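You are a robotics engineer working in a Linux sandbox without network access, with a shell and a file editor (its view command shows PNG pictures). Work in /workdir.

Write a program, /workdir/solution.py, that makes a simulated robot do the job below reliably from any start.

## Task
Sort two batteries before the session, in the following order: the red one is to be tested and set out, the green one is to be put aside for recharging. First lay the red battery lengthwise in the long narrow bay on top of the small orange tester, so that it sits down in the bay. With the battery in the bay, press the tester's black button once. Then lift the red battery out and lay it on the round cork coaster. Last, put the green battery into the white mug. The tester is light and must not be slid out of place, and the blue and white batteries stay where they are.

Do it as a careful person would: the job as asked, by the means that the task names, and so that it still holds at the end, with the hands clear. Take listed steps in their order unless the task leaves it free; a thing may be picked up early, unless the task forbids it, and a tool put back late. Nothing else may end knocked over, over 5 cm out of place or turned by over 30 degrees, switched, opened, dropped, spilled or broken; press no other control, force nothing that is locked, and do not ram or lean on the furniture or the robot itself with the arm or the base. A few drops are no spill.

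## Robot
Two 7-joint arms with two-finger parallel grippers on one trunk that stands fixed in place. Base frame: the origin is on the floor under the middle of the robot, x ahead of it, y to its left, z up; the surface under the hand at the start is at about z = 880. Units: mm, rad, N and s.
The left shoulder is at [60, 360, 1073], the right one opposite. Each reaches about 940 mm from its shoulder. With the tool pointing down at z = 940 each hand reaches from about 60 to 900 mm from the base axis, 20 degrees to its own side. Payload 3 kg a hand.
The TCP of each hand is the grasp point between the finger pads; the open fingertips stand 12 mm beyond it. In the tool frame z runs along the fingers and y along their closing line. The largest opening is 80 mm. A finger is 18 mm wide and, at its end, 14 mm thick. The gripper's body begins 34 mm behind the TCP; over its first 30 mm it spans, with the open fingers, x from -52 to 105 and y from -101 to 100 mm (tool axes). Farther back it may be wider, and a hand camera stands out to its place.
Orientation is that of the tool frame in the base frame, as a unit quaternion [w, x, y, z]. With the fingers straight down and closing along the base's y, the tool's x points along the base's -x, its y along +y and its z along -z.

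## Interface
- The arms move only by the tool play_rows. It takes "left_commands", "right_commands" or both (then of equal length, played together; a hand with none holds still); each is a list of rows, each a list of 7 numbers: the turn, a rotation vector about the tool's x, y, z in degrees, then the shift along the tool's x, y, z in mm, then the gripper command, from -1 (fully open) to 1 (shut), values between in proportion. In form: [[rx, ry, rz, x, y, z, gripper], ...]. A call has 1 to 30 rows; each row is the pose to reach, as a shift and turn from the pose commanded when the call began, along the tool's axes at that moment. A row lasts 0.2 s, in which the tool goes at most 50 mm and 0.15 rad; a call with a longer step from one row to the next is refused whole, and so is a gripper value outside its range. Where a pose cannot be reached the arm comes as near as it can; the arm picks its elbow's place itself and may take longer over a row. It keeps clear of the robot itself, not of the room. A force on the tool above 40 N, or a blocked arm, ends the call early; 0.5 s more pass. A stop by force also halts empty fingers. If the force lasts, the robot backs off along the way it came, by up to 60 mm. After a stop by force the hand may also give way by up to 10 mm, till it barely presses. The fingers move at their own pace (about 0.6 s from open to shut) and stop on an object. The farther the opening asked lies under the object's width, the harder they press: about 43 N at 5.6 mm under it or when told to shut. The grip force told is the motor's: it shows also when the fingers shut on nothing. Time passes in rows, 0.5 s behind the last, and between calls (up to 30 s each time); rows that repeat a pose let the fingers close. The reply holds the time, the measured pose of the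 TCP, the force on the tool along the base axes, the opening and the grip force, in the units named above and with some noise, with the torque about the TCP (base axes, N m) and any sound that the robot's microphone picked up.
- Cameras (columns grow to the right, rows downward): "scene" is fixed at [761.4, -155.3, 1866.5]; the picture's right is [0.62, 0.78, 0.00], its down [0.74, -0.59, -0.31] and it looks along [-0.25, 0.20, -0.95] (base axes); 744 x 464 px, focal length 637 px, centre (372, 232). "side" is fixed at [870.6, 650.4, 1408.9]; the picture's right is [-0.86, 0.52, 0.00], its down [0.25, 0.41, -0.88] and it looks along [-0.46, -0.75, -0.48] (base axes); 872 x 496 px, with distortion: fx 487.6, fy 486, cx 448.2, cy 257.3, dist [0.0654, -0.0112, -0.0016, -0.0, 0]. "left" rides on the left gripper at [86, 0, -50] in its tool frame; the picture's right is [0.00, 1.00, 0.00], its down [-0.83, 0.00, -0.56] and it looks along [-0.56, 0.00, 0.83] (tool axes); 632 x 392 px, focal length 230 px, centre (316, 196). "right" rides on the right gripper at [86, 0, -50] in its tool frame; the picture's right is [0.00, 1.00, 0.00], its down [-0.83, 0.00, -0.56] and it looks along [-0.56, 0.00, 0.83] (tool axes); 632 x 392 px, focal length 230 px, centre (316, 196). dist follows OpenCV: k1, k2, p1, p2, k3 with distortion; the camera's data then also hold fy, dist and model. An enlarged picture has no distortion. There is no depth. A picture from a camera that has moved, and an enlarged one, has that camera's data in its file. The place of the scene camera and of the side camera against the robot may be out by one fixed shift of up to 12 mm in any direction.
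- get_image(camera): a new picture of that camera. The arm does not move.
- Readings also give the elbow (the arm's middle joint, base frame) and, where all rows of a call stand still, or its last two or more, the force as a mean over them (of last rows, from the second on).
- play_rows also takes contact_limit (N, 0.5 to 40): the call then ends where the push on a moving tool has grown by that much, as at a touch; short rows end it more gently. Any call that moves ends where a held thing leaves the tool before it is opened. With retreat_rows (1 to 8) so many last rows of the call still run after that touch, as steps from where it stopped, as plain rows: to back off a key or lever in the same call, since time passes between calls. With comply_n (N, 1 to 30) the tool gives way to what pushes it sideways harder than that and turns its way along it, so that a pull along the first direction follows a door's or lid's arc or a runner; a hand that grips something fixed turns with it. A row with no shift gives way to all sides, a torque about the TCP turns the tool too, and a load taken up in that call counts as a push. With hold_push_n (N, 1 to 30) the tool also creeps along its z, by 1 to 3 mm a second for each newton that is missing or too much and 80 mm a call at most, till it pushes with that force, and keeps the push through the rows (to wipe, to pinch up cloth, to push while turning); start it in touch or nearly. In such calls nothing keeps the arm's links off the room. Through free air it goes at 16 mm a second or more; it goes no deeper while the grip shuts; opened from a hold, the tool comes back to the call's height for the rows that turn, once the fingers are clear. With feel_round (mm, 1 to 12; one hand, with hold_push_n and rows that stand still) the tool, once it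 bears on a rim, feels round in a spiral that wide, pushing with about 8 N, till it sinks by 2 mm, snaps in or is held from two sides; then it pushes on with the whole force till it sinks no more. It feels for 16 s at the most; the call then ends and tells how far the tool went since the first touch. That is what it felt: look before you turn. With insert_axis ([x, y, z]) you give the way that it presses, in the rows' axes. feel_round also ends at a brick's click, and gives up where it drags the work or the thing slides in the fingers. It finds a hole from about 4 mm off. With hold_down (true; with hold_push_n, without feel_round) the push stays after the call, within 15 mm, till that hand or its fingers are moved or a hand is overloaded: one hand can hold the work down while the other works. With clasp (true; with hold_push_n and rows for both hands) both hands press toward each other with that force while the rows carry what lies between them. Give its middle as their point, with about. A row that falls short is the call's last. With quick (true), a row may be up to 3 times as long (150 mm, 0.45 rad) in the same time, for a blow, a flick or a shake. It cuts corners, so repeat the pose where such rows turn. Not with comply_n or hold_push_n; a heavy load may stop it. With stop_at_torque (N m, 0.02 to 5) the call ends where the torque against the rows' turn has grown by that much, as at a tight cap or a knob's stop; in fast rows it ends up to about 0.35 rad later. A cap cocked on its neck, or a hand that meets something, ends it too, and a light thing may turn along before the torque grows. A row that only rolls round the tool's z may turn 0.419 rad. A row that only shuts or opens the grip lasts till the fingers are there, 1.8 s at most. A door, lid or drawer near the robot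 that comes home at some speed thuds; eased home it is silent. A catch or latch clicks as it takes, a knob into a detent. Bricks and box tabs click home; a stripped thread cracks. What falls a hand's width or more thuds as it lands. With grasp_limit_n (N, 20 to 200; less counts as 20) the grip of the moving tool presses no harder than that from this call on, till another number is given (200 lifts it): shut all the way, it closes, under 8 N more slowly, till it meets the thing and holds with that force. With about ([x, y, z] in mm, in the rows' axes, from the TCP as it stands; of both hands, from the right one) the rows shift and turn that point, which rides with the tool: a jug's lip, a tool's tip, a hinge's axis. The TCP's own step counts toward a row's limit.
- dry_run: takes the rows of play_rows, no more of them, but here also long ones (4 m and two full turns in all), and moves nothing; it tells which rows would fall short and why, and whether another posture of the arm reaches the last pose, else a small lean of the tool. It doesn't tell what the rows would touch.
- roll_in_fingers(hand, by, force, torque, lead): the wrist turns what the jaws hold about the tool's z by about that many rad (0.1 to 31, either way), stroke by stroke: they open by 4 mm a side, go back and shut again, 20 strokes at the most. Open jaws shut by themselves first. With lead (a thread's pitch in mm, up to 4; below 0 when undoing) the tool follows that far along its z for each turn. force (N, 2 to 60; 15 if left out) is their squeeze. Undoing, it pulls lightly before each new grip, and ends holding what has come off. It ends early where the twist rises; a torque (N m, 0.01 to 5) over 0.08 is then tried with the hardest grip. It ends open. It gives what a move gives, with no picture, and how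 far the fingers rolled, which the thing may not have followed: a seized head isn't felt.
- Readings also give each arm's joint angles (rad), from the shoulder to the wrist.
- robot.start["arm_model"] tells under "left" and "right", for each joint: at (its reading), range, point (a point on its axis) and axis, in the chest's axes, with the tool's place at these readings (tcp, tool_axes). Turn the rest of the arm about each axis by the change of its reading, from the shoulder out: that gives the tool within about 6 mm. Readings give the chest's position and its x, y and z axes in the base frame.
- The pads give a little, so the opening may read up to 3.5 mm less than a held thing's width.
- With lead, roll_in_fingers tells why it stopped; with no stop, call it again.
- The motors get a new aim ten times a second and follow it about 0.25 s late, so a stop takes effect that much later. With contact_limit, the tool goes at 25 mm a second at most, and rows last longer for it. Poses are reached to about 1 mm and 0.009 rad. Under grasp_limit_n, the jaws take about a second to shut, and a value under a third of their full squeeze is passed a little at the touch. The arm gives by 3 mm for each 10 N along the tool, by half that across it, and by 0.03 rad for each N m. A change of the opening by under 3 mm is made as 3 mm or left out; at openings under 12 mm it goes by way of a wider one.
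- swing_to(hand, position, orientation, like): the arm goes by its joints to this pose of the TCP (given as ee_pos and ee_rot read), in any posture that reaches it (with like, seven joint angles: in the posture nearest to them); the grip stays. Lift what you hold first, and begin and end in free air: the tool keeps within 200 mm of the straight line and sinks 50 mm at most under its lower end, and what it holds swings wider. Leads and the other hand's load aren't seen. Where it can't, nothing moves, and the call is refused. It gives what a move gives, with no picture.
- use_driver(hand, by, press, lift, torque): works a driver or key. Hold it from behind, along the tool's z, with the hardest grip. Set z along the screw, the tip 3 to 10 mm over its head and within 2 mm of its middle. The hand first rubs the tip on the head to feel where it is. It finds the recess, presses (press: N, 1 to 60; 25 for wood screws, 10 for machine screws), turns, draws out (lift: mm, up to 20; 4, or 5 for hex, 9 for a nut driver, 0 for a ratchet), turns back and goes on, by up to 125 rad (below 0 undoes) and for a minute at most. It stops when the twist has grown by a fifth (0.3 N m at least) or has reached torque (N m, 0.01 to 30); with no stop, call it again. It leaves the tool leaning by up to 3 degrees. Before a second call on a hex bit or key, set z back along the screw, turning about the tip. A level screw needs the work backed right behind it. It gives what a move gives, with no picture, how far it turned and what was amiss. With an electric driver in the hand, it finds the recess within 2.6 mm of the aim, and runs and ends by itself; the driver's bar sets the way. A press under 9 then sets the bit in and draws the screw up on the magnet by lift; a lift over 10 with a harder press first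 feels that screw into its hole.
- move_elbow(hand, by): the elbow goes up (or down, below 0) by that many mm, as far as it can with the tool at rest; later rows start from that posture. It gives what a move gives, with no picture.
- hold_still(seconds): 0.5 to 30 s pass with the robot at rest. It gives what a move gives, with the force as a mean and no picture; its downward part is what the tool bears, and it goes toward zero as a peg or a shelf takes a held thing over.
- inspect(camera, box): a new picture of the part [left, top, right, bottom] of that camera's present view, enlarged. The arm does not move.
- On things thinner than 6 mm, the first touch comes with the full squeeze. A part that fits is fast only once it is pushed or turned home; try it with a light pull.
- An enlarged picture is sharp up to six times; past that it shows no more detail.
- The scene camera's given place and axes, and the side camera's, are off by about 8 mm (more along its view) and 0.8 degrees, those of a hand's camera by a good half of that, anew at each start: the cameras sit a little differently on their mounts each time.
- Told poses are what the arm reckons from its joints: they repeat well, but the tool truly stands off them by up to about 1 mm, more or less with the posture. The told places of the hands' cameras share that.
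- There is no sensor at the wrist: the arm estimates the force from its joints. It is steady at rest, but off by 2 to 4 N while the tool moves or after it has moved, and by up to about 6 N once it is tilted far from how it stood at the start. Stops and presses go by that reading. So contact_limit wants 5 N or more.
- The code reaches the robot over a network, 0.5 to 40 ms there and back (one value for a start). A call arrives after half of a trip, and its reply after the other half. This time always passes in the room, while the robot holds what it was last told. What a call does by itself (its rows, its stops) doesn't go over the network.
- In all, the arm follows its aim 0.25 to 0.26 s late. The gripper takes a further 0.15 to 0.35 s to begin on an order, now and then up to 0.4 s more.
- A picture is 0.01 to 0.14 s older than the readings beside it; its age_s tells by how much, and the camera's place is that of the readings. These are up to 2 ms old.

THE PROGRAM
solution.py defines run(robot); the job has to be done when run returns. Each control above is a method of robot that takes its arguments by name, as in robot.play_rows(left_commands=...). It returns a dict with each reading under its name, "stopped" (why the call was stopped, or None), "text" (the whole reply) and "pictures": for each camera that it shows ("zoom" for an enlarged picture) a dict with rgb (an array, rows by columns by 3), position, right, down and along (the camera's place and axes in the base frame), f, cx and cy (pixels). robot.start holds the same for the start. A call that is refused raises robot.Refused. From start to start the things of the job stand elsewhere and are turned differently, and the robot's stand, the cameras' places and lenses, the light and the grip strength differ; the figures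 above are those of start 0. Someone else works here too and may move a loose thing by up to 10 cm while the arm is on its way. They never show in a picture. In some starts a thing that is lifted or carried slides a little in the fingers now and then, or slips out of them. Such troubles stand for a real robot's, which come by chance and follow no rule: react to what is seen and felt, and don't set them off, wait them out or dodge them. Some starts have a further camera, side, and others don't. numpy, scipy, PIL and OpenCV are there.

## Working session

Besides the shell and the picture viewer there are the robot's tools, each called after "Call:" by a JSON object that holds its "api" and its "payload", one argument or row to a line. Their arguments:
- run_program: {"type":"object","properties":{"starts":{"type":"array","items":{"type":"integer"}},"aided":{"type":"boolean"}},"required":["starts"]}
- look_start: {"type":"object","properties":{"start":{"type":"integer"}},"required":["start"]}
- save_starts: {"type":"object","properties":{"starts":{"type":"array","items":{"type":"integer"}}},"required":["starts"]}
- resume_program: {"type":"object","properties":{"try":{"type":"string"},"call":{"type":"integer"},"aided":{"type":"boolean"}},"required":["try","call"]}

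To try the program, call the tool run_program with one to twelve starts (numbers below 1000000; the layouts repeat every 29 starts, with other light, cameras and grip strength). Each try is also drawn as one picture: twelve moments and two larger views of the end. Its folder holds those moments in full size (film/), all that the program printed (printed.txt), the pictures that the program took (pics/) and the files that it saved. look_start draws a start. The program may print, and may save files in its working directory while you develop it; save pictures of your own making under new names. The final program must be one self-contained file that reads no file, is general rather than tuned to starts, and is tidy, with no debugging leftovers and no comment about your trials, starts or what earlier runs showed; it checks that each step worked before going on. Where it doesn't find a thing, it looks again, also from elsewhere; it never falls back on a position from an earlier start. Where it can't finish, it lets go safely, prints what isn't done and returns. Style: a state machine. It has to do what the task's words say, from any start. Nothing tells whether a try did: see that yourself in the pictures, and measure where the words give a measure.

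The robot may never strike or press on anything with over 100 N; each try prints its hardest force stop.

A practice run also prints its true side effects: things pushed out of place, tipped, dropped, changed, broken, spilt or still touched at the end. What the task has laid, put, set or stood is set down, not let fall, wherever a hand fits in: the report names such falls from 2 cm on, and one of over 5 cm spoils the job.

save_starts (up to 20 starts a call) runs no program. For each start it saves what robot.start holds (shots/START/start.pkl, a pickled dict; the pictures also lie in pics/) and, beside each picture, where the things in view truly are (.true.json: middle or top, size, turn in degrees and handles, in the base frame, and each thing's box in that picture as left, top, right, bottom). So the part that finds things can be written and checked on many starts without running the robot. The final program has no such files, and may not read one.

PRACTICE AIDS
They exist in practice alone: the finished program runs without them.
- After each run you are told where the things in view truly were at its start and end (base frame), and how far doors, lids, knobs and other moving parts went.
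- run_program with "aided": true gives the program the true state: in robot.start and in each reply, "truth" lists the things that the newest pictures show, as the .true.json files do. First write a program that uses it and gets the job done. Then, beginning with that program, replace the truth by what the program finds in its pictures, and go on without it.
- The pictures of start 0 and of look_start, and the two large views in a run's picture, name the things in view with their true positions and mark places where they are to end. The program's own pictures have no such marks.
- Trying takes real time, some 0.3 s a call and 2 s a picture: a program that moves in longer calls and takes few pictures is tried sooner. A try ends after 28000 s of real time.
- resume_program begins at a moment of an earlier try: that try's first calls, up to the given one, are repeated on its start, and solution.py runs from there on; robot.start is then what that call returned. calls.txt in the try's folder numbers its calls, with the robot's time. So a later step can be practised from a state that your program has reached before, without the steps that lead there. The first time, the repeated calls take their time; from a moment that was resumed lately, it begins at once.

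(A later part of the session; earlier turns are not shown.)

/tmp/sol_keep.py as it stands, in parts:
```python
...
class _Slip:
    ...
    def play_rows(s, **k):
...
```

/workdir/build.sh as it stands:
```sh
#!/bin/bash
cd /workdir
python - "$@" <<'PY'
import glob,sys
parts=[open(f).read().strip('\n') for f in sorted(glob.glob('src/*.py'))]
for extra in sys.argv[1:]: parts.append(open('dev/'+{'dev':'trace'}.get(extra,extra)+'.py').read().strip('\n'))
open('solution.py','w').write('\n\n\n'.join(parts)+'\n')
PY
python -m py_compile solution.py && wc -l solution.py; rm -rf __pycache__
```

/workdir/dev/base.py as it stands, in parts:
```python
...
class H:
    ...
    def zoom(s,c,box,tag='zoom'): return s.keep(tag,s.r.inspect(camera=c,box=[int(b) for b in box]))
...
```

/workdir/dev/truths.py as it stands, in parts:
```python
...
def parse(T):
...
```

Call:
{"api": "run_program", "payload": {
  "starts": [290006,319007,348008,377009,406010,435011,464012,493013]
}}

```text
start 290006: the program ran to its end; ended at 211 s after 141 calls; force stops 0; side effects: none; picture: runs/026_start290006/film.png
truly, at the start (base frame, mm): rechargeable battery middle [711.0, 72.0, 887.0], turned -85.0 degrees; battery tester's bay top [630.0, -104.0, 896.0], turned -90.0 degrees; battery test button middle [614.0, -150.0, 906.0], slid to -0.0 (shut 0.0, open 2.0); coaster middle [662.0, 242.0, 883.0], turned -5.0 degrees; rechargeable battery middle [520.0, -509.0, 887.0], turned -65.0 degrees; mug middle [722.0, -269.0, 927.0], turned -84.0 degrees; battery tester middle [630.0, -134.0, 892.0], turned -90.0 degrees; recorder power switch middle [840.0, -356.0, 923.0], slid to 0.0 (shut 0.0, open 12.0); recorder's grey button middle [853.0, -287.0, 920.0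], slid to -0.0 (shut 0.0, open 2.0); memory card middle [829.0, -456.0, 902.0], turned -76.0 degrees; recorder's red button middle [858.0, -242.0, 920.0], slid to -0.0 (shut 0.0, open 2.0); memory card middle [840.0, -500.0, 902.0], turned -76.0 degrees; crumpled lyric sheet middle [799.0, 270.0, 902.0], turned 0.0 degrees
truly, at the end (base frame, mm): rechargeable battery middle [663.0, 242.0, 893.0], turned -90.0 degrees; battery tester's bay top [631.0, -104.0, 896.0], turned -90.0 degrees; battery test button middle [615.0, -150.0, 906.0], slid to -0.0 (shut 0.0, open 2.0); coaster middle [662.0, 242.0, 883.0], turned -5.0 degrees; rechargeable battery middle [720.0, -252.0, 894.0], turned -60.0 degrees; mug middle [722.0, -269.0, 927.0], turned -84.0 degrees; elbow mat middle [538.0, 658.0, 883.0], turned 0.0 degrees
truly, parts that move: battery test button slides from 0 (shut) to 2 (open) mm: -0 at the start, -0 to 2 on the way, -0 at the end; recorder power switch slides from 0 (shut) to 12 (open) mm: 0 at the start, 0 to 0 on the way, 0 at the end; recorder's grey button slides from 0 (shut) to 2 (open) mm: -0 at the start, -0 to -0 on the way, -0 at the end; recorder's red button slides from 0 (shut) to 2 (open) mm: -0 at the start, -0 to -0 on the way, -0 at the end; metronome switch slides from 0 (shut) to 12 (open) mm: 0 at the start, 0 to 0 on the way, 0 at the end; tempo knob turns from 0 (shut) to 270 (open) degrees: -0 at the start, -0 to -0 on the way, -0 at the end; lead test button slides from 0 (shut) to 2 (open) mm: -0 at the start, -0 to -0 on the way, -0 at the end
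All done.

start 319007: the program ran to its end; ended at 181 s after 119 calls; force stops 0; side effects: none; picture: runs/026_start319007/film.png
truly, at the start (base frame, mm): rechargeable battery middle [664.0, 138.0, 887.0], turned 161.0 degrees; battery tester's bay top [680.0, 41.0, 896.0], turned -90.0 degrees; battery test button middle [664.0, -5.0, 906.0], slid to -0.0 (shut 0.0, open 2.0); coaster middle [705.0, 314.0, 883.0], turned -79.0 degrees; rechargeable battery middle [584.0, -362.0, 887.0], turned 19.0 degrees; mug middle [753.0, -284.0, 927.0], turned 129.0 degrees; battery tester middle [680.0, 11.0, 892.0], turned -90.0 degrees; recorder power switch middle [890.0, -256.0, 923.0], slid to 0.0 (shut 0.0, open 12.0); memory card middle [879.0, -356.0, 902.0], turned -76.0 degrees
truly, at the end (base frame, mm): rechargeable battery middle [705.0, 324.0, 893.0], turned -91.0 degrees; battery tester's bay top [679.0, 41.0, 896.0], turned -90.0 degrees; battery test button middle [664.0, -5.0, 906.0], slid to -0.0 (shut 0.0, open 2.0); coaster middle [705.0, 314.0, 883.0], turned -79.0 degrees; rechargeable battery middle [764.0, -297.0, 894.0], turned 15.0 degrees; mug middle [753.0, -284.0, 927.0], turned 129.0 degrees
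truly, parts that move: battery test button slides from 0 (shut) to 2 (open) mm: -0 at the start, -0 to 2 on the way, -0 at the end; recorder power switch slides from 0 (shut) to 12 (open) mm: 0 at the start, 0 to 0 on the way, 0 at the end; tempo knob turns from 0 (shut) to 270 (open) degrees: -0 at the start, -0 to -0 on the way, -0 at the end; metronome switch slides from 0 (shut) to 12 (open) mm: 0 at the start, 0 to 0 on the way, 0 at the end; recorder's red button slides from 0 (shut) to 2 (open) mm: -0 at the start, -0 to -0 on the way, -0 at the end; recorder's grey button slides from 0 (shut) to 2 (open) mm: -0 at the start, -0 to -0 on the way, -0 at the end; lead test button slides from 0 (shut) to 2 (open) mm: -0 at the start, -0 to -0 on the way, -0 at the end
All done.

start 348008: the program ran to its end; ended at 177 s after 122 calls; force stops 0; side effects: none; picture: runs/026_start348008/film.png
truly, at the start (base frame, mm): rechargeable battery middle [768.0, 180.0, 887.0], turned -163.0 degrees; battery tester's bay top [649.0, 60.0, 896.0], turned -90.0 degrees; battery test button middle [633.0, 14.0, 906.0], slid to -0.0 (shut 0.0, open 2.0); coaster middle [677.0, 335.0, 883.0], turned -26.0 degrees; rechargeable battery middle [551.0, -208.0, 887.0], turned -76.0 degrees; mug middle [737.0, -378.0, 927.0], turned -67.0 degrees; battery tester middle [649.0, 30.0, 892.0], turned -90.0 degrees
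truly, at the end (base frame, mm): rechargeable battery middle [677.0, 335.0, 893.0], turned -91.0 degrees; battery tester's bay top [649.0, 60.0, 896.0], turned -90.0 degrees; battery test button middle [633.0, 14.0, 906.0], slid to -0.0 (shut 0.0, open 2.0); coaster middle [677.0, 335.0, 883.0], turned -26.0 degrees; rechargeable battery middle [731.0, -361.0, 894.0], turned -75.0 degrees; mug middle [737.0, -378.0, 927.0], turned -67.0 degrees
truly, parts that move: battery test button slides from 0 (shut) to 2 (open) mm: -0 at the start, -0 to 2 on the way, -0 at the end; tempo knob turns from 0 (shut) to 270 (open) degrees: -0 at the start, -0 to -0 on the way, -0 at the end; metronome switch slides from 0 (shut) to 12 (open) mm: 0 at the start, 0 to 0 on the way, 0 at the end; recorder's red button slides from 0 (shut) to 2 (open) mm: -0 at the start, -0 to -0 on the way, -0 at the end; recorder's grey button slides from 0 (shut) to 2 (open) mm: -0 at the start, -0 to -0 on the way, -0 at the end; recorder power switch slides from 0 (shut) to 12 (open) mm: 0 at the start, 0 to 0 on the way, 0 at the end; c eight piano key turns from 0 (shut) to 3 (open) degrees: -0 at the start, -0 to -0 on the way, -0 at the end; b seven piano key turns from 0 (shut) to 3 (open) degrees: -0 at the start, -0 to -0 on the way, -0 at the end
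All done.

start 377009: the program ran to its end; ended at 173 s after 124 calls; force stops 0; side effects: none; picture: runs/026_start377009/film.png
truly, at the start (base frame, mm): rechargeable battery middle [707.0, 166.0, 887.0], turned -23.0 degrees; battery tester's bay top [630.0, -2.0, 896.0], turned -90.0 degrees; battery test button middle [614.0, -48.0, 906.0], slid to -0.0 (shut 0.0, open 2.0); coaster middle [685.0, 281.0, 883.0], turned -175.0 degrees; rechargeable battery middle [624.0, -402.0, 887.0], turned -22.0 degrees; mug middle [591.0, -254.0, 927.0], turned 2.0 degrees; battery tester middle [630.0, -32.0, 892.0], turned -90.0 degrees; crumpled lyric sheet middle [799.0, 320.0, 902.0], turned 0.0 degrees
truly, at the end (base frame, mm): rechargeable battery middle [686.0, 273.0, 893.0], turned -90.0 degrees; battery tester's bay top [630.0, -2.0, 896.0], turned -90.0 degrees; battery test button middle [614.0, -48.0, 906.0], slid to -0.0 (shut 0.0, open 2.0); coaster middle [685.0, 281.0, 883.0], turned -175.0 degrees; rechargeable battery middle [573.0, -254.0, 894.0], turned -15.0 degrees; mug middle [591.0, -254.0, 927.0], turned 2.0 degrees
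truly, parts that move: battery test button slides from 0 (shut) to 2 (open) mm: -0 at the start, -0 to 2 on the way, -0 at the end; recorder power switch slides from 0 (shut) to 12 (open) mm: 0 at the start, 0 to 0 on the way, 0 at the end; recorder's grey button slides from 0 (shut) to 2 (open) mm: -0 at the start, -0 to -0 on the way, -0 at the end; recorder's red button slides from 0 (shut) to 2 (open) mm: -0 at the start, -0 to -0 on the way, -0 at the end; metronome switch slides from 0 (shut) to 12 (open) mm: 0 at the start, 0 to 0 on the way, 0 at the end; tempo knob turns from 0 (shut) to 270 (open) degrees: -0 at the start, -0 to -0 on the way, -0 at the end; lead test button slides from 0 (shut) to 2 (open) mm: -0 at the start, -0 to -0 on the way, -0 at the end
All done.

start 406010: the program ran to its end; ended at 243 s after 160 calls; force stops 0; side effects: none; picture: runs/026_start406010/film.png
truly, at the start (base frame, mm): rechargeable battery middle [774.0, 111.0, 887.0], turned 40.0 degrees; battery tester's bay top [680.0, 32.0, 896.0], turned -90.0 degrees; battery test button middle [664.0, -14.0, 906.0], slid to -0.0 (shut 0.0, open 2.0); coaster middle [783.0, 265.0, 883.0], turned -101.0 degrees; rechargeable battery middle [734.0, -318.0, 887.0], turned 71.0 degrees; mug middle [781.0, -139.0, 927.0], turned 4.0 degrees; battery tester middle [680.0, 2.0, 892.0], turned -90.0 degrees; recorder power switch middle [890.0, -256.0, 923.0], slid to 0.0 (shut 0.0, open 12.0); recorder's grey button middle [903.0, -187.0, 920.0], slid to -0.0 (shut 0.0, open 2.0); recorder's red button middle [908.0, -142.0, 920.0], slid to -0.0 (shut 0.0, open 2.0); memory card middle [879.0, -356.0, 902.0], turned -76.0 degrees
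truly, at the end (base frame, mm): rechargeable battery middle [783.0, 266.0, 893.0], turned -90.0 degrees; battery tester's bay top [679.0, 32.0, 896.0], turned -90.0 degrees; battery test button middle [663.0, -14.0, 906.0], slid to -0.0 (shut 0.0, open 2.0); coaster middle [783.0, 265.0, 883.0], turned -101.0 degrees; rechargeable battery middle [761.0, -138.0, 894.0], turned 75.0 degrees; mug middle [781.0, -139.0, 927.0], turned 4.0 degrees
truly, parts that move: battery test button slides from 0 (shut) to 2 (open) mm: -0 at the start, -0 to 2 on the way, -0 at the end; recorder power switch slides from 0 (shut) to 12 (open) mm: 0 at the start, 0 to 0 on the way, 0 at the end; recorder's grey button slides from 0 (shut) to 2 (open) mm: -0 at the start, -0 to -0 on the way, -0 at the end; recorder's red button slides from 0 (shut) to 2 (open) mm: -0 at the start, -0 to -0 on the way, -0 at the end; tempo knob turns from 0 (shut) to 270 (open) degrees: -0 at the start, -0 to -0 on the way, -0 at the end; metronome switch slides from 0 (shut) to 12 (open) mm: 0 at the start, 0 to 0 on the way, 0 at the end
All done.

start 435011: the program ran to its end; ended at 188 s after 146 calls; force stops 0; side effects: none; picture: runs/026_start435011/film.png
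truly, at the start (base frame, mm): rechargeable battery middle [710.0, -8.0, 887.0], turned 170.0 degrees; battery tester's bay top [630.0, -16.0, 896.0], turned -90.0 degrees; battery test button middle [614.0, -62.0, 906.0], slid to -0.0 (shut 0.0, open 2.0); coaster middle [626.0, 179.0, 883.0], turned 75.0 degrees; rechargeable battery middle [533.0, -77.0, 887.0], turned -29.0 degrees; mug middle [710.0, -238.0, 927.0], turned -75.0 degrees; battery tester middle [630.0, -46.0, 892.0], turned -90.0 degrees
truly, at the end (base frame, mm): rechargeable battery middle [626.0, 177.0, 893.0], turned -90.0 degrees; battery tester's bay top [630.0, -16.0, 896.0], turned -90.0 degrees; battery test button middle [614.0, -62.0, 906.0], slid to -0.0 (shut 0.0, open 2.0); coaster middle [626.0, 179.0, 883.0], turned 75.0 degrees; rechargeable battery middle [705.0, -221.0, 894.0], turned -30.0 degrees; mug middle [710.0, -238.0, 927.0], turned -75.0 degrees
truly, parts that move: battery test button slides from 0 (shut) to 2 (open) mm: -0 at the start, -0 to 2 on the way, -0 at the end; recorder power switch slides from 0 (shut) to 12 (open) mm: 0 at the start, 0 to 0 on the way, 0 at the end; recorder's grey button slides from 0 (shut) to 2 (open) mm: -0 at the start, -0 to -0 on the way, -0 at the end; recorder's red button slides from 0 (shut) to 2 (open) mm: -0 at the start, -0 to -0 on the way, -0 at the end; metronome switch slides from 0 (shut) to 12 (open) mm: 0 at the start, 0 to 0 on the way, 0 at the end; tempo knob turns from 0 (shut) to 270 (open) degrees: -0 at the start, -0 to -0 on the way, -0 at the end
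All done.

start 464012: the program ran to its end; ended at 170 s after 120 calls; force stops 0; side effects: none; picture: runs/026_start464012/film.png
truly, at the start (base frame, mm): rechargeable battery middle [772.0, -7.0, 887.0], turned -18.0 degrees; battery tester's bay top [630.0, -52.0, 896.0], turned -90.0 degrees; battery test button middle [614.0, -98.0, 906.0], slid to -0.0 (shut 0.0, open 2.0); coaster middle [596.0, 80.0, 883.0], turned 36.0 degrees; rechargeable battery middle [581.0, -245.0, 887.0], turned 45.0 degrees; mug middle [625.0, -520.0, 927.0], turned 169.0 degrees; recorder power switch middle [840.0, -356.0, 923.0], slid to 0.0 (shut 0.0, open 12.0); recorder's grey button middle [853.0, -287.0, 920.0], slid to -0.0 (shut 0.0, open 2.0); recorder's red button middle [858.0, -242.0, 920.0], slid to -0.0 (shut 0.0, open 2.0); memory card middle [829.0, -456.0, 902.0], turned -76.0 degrees; battery tester middle [630.0, -82.0, 892.0], turned -90.0 degrees; desk recorder middle [904.0, -303.0, 899.0], turned -96.0 degrees; memory card middle [840.0, -500.0, 902.0], turned -76.0 degrees; card stand middle [840.0, -500.0, 889.0], turned -76.0 degrees; metronome switch middle [836.0, -108.0, 915.0], slid to 0.0 (shut 0.0, open 12.0); memory card middle [851.0, -544.0, 902.0], turned -76.0 degrees
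truly, at the end (base frame, mm): rechargeable battery middle [596.0, 79.0, 893.0], turned -90.0 degrees; battery tester's bay top [630.0, -52.0, 896.0], turned -90.0 degrees; battery test button middle [614.0, -98.0, 906.0], slid to -0.0 (shut 0.0, open 2.0); coaster middle [596.0, 80.0, 883.0], turned 36.0 degrees; rechargeable battery middle [643.0, -524.0, 894.0], turned 45.0 degrees; mug middle [625.0, -520.0, 927.0], turned 170.0 degrees; elbow mat middle [538.0, 658.0, 883.0], turned 0.0 degrees
truly, parts that move: battery test button slides from 0 (shut) to 2 (open) mm: -0 at the start, -0 to 2 on the way, -0 at the end; recorder power switch slides from 0 (shut) to 12 (open) mm: 0 at the start, 0 to 0 on the way, 0 at the end; recorder's grey button slides from 0 (shut) to 2 (open) mm: -0 at the start, -0 to -0 on the way, -0 at the end; recorder's red button slides from 0 (shut) to 2 (open) mm: -0 at the start, -0 to -0 on the way, -0 at the end; metronome switch slides from 0 (shut) to 12 (open) mm: 0 at the start, 0 to 0 on the way, 0 at the end; tempo knob turns from 0 (shut) to 270 (open) degrees: -0 at the start, -0 to -0 on the way, -0 at the end; lead test button slides from 0 (shut) to 2 (open) mm: -0 at the start, -0 to -0 on the way, -0 at the end
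All done.

start 493013: the program ran to its end; ended at 189 s after 128 calls; force stops 0; side effects: none; picture: runs/026_start493013/film.png
truly, at the start (base frame, mm): rechargeable battery middle [662.0, 295.0, 887.0], turned 76.0 degrees; battery tester's bay top [630.0, -1.0, 896.0], turned -90.0 degrees; battery test button middle [614.0, -47.0, 906.0], slid to -0.0 (shut 0.0, open 2.0); coaster middle [526.0, 305.0, 883.0], turned -10.0 degrees; rechargeable battery middle [530.0, -225.0, 887.0], turned -33.0 degrees; mug middle [695.0, -312.0, 927.0], turned 133.0 degrees; recorder power switch middle [840.0, -306.0, 923.0], slid to 0.0 (shut 0.0, open 12.0); recorder's grey button middle [853.0, -237.0, 920.0], slid to -0.0 (shut 0.0, open 2.0); recorder's red button middle [858.0, -192.0, 920.0], slid to -0.0 (shut 0.0, open 2.0); battery tester middle [630.0, -31.0, 892.0], turned -90.0 degrees; memory card middle [829.0, -406.0, 902.0], turned -76.0 degrees
truly, at the end (base frame, mm): rechargeable battery middle [526.0, 316.0, 893.0], turned -91.0 degrees; battery tester's bay top [630.0, -1.0, 896.0], turned -90.0 degrees; battery test button middle [614.0, -47.0, 906.0], slid to -0.0 (shut 0.0, open 2.0); coaster middle [526.0, 305.0, 883.0], turned -10.0 degrees; rechargeable battery middle [708.0, -324.0, 894.0], turned -30.0 degrees; mug middle [695.0, -312.0, 927.0], turned 133.0 degrees
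truly, parts that move: battery test button slides from 0 (shut) to 2 (open) mm: -0 at the start, -0 to 2 on the way, -0 at the end; recorder power switch slides from 0 (shut) to 12 (open) mm: 0 at the start, 0 to 0 on the way, 0 at the end; recorder's grey button slides from 0 (shut) to 2 (open) mm: -0 at the start, -0 to -0 on the way, -0 at the end; recorder's red button slides from 0 (shut) to 2 (open) mm: -0 at the start, -0 to -0 on the way, -0 at the end; metronome switch slides from 0 (shut) to 12 (open) mm: 0 at the start, 0 to 0 on the way, 0 at the end; tempo knob turns from 0 (shut) to 270 (open) degrees: -0 at the start, -0 to -0 on the way, -0 at the end; c eight piano key turns from 0 (shut) to 3 (open) degrees: -0 at the start, -0 to -0 on the way, -0 at the end; b seven piano key turns from 0 (shut) to 3 (open) degrees: -0 at the start, -0 to -0 on the way, -0 at the end
All done.
```

```bash
cd /workdir && cp solution.py solution_final.py; ls runs/026_start493013/pics | grep png | tr '\n' ' '; echo; sed -n 44,82p runs/026_start493013/calls.txt | tr '\n' ';'
```

```text
000_left.png 000_right.png 000_scene.png 000_side.png 005_zoom.png 007_zoom.png 009_zoom.png 012_zoom.png 013_left.png 014_zoom.png 015_left.png 016_right.png 017_zoom.png 018_left.png 019_zoom.png 020_left.png 021_zoom.png 022_left.png 023_zoom.png 027_zoom.png 028_right.png 029_zoom.png 036_zoom.png 044_zoom.png 051_zoom.png 052_zoom.png 069_zoom.png 070_zoom.png 075_zoom.png 080_zoom.png 086_zoom.png 094_zoom.png 099_zoom.png 100_zoom.png 109_zoom.png 110_zoom.png 111_zoom.png 113_zoom.png 114_zoom.png 118_zoom.png 124_zoom.png 125_zoom.png 126_zoom.png 134_zoom.png 138_zoom.png 139_zoom.png 143_zoom.png 148_zoom.png 149_zoom.png 150_zoom.png 151_zoom.png 
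44 56.5 s inspect;45 57.7 s play_rows;46 58.8 s play_rows;47 59.9 s play_rows;48 62.2 s play_rows;49 63.4 s play_rows;50 64.5 s play_rows;51 65.6 s play_rows;52 68.3 s play_rows;53 69.2 s play_rows;54 70.9 s play_rows;55 72.7 s play_rows;56 73.9 s play_rows;57 75.8 s play_rows;58 75.8 s inspect;59 75.9 s inspect;60 78.0 s play_rows;61 79.8 s play_rows;62 80.7 s play_rows;63 80.7 s inspect;64 83.3 s play_rows;65 85.9 s play_rows;66 88.0 s play_rows;67 88.0 s inspect;68 93.3 s play_rows;69 94.5 s play_rows;70 95.9 s play_rows;71 97.0 s play_rows;72 97.0 s inspect;73 100.7 s play_rows;74 103.5 s play_rows;75 104.4 s play_rows;76 106.1 s play_rows;77 108.4 s play_rows;78 108.5 s inspect;79 109.8 s play_rows;80 115.5 s play_rows;81 117.0 s play_rows;82 117.0 s inspect;
```

```bash
cd /workdir && cat > solution.py <<'E'
import numpy as np
def run(robot):
    print("START", robot.start.get("heard"), {k: robot.start[k] for k in robot.start if k.endswith(("ee_pos", "contact_force"))})
    hand = min(("left", "right"), key=lambda h: robot.start[h + "_ee_pos"][2])
    rows = [[0, 0, 0, 0, 0, -38 * p, 1] for p in [*np.arange(1, 8) / 7, 1]]
    r = robot.play_rows(**{hand + "_commands": rows})
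    print("LIFT", r.get("heard"), r[hand + "_ee_pos"])
E
python - <<'E'
import cv2,glob,numpy as np,json,os
ims=[]
runs=sorted(glob.glob('/workdir/runs/026_*')+glob.glob('/workdir/runs/025_*'))[-12:]
for r in runs:
    calls=[l.split() for l in open(r+'/calls.txt') if l[0].isdigit()]
    # first pair of consecutive inspects after the first grasp = the seat check
    ins=[c for c in calls if c[-1]=='inspect']
    z=sorted(glob.glob(r+'/pics/*zoom.png'))
    k=next(i for i in range(1,len(ins)) if int(ins[i][0])==int(ins[i-1][0])+1 and float(ins[i][1])>60)
    im=cv2.resize(cv2.imread(z[k]),(316,196)); cv2.putText(im,os.path.basename(r)[9:],(4,16),0,.5,(255,255,255),1); ims.append(im)
cv2.imwrite('/workdir/dev/m.png',np.concatenate([np.concatenate(ims[i:i+4],1) for i in range(0,12,4)],0))
E
```

```text
(no output)
```

View /workdir/dev/m.png

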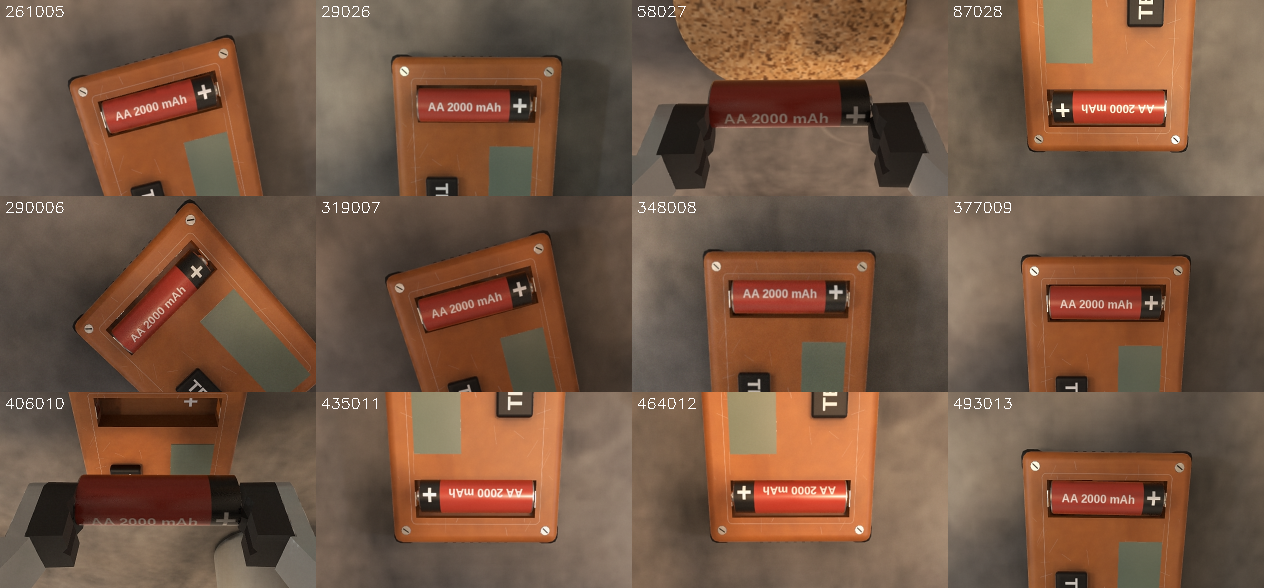

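Call:
{"api": "resume_program", "payload": {
  "try": "026_start493013",
  "call": 65
}}

```text
start 493013: the program ran to its end; ended at 88 s after 1 calls; force stops 0; side effects: none; picture: runs/027_start493013/film.png
truly, at the start (base frame, mm): rechargeable battery middle [662.0, 295.0, 887.0], turned 76.0 degrees; battery tester's bay top [630.0, -1.0, 896.0], turned -90.0 degrees; battery test button middle [614.0, -47.0, 906.0], slid to -0.0 (shut 0.0, open 2.0); coaster middle [526.0, 305.0, 883.0], turned -10.0 degrees; rechargeable battery middle [530.0, -225.0, 887.0], turned -33.0 degrees; mug middle [695.0, -312.0, 927.0], turned 133.0 degrees; recorder power switch middle [840.0, -306.0, 923.0], slid to 0.0 (shut 0.0, open 12.0); recorder's grey button middle [853.0, -237.0, 920.0], slid to -0.0 (shut 0.0, open 2.0); recorder's red button middle [858.0, -192.0, 920.0], slid to -0.0 (shut 0.0, open 2.0); battery tester middle [630.0, -31.0, 892.0], turned -90.0 degrees; memory card middle [829.0, -406.0, 902.0], turned -76.0 degrees
truly, at the end (base frame, mm): rechargeable battery middle [631.0, -1.0, 903.0], turned -91.0 degrees; battery tester's bay top [630.0, -1.0, 896.0], turned -90.0 degrees; battery test button middle [614.0, -47.0, 906.0], slid to -0.0 (shut 0.0, open 2.0); coaster middle [526.0, 305.0, 883.0], turned -10.0 degrees; rechargeable battery middle [530.0, -225.0, 887.0], turned -33.0 degrees; mug middle [695.0, -312.0, 927.0], turned 133.0 degrees; battery tester middle [630.0, -31.0, 892.0], turned -90.0 degrees; metronome switch middle [836.0, -58.0, 915.0], slid to 0.0 (shut 0.0, open 12.0); tempo knob middle [838.0, -7.0, 917.0], turned to -0.0 degrees (shut 0.0, open 270.0); metronome middle [850.0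, -10.0, 895.0], turned -83.0 degrees; recorder's red button middle [858.0, -192.0, 920.0], slid to -0.0 (shut 0.0, open 2.0); recorder's grey button middle [853.0, -237.0, 920.0], slid to -0.0 (shut 0.0, open 2.0); desk recorder middle [904.0, -253.0, 899.0], turned -96.0 degrees; recorder power switch middle [840.0, -306.0, 923.0], slid to 0.0 (shut 0.0, open 12.0); rechargeable battery middle [1018.0, -87.0, 893.0], turned -98.0 degrees; battery caddy middle [1020.0, -70.0, 886.0], turned -98.0 degrees
truly, parts that move: battery test button slides from 0 (shut) to 2 (open) mm: -0 at the start, -0 to 2 on the way, -0 at the end; recorder power switch slides from 0 (shut) to 12 (open) mm: 0 at the start, 0 to 0 on the way, 0 at the end; recorder's grey button slides from 0 (shut) to 2 (open) mm: -0 at the start, -0 to -0 on the way, -0 at the end; recorder's red button slides from 0 (shut) to 2 (open) mm: -0 at the start, -0 to -0 on the way, -0 at the end; metronome switch slides from 0 (shut) to 12 (open) mm: 0 at the start, 0 to 0 on the way, 0 at the end; tempo knob turns from 0 (shut) to 270 (open) degrees: -0 at the start, -0 to -0 on the way, -0 at the end
START click {'left_ee_pos': [613.8, -47.0, 917.9], 'left_contact_force': [0.2, 1.3, 4.0], 'right_ee_pos': [479.8, -420.1, 1229.9], 'right_contact_force': [0.2, -1.4, 0.2]}
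LIFT None [613.6, -46.4, 954.0]
```

```bash
cd /workdir && ./build.sh && cmp solution.py solution_final.py && for r in runs/024_* runs/025_* runs/026_*; do cmp -s solution.py $r/solution.py || echo DIFF $r; done; cat runs/02[456]_*/printed.txt | sort | uniq -c; grep -n -i -E "open\(|pickle|truth|inject|trace|debug|sleep|start [0-9]|run [0-9]" solution.py; python -c "import ast;ast.parse(open('solution.py').read());print('ok')"; rm solution_final.py; tail -4 solution.py
```

```text
1451 solution.py
     29 All done.
      1 take: the mug has been moved
ok


def run(robot):
    Job(robot).run()
```

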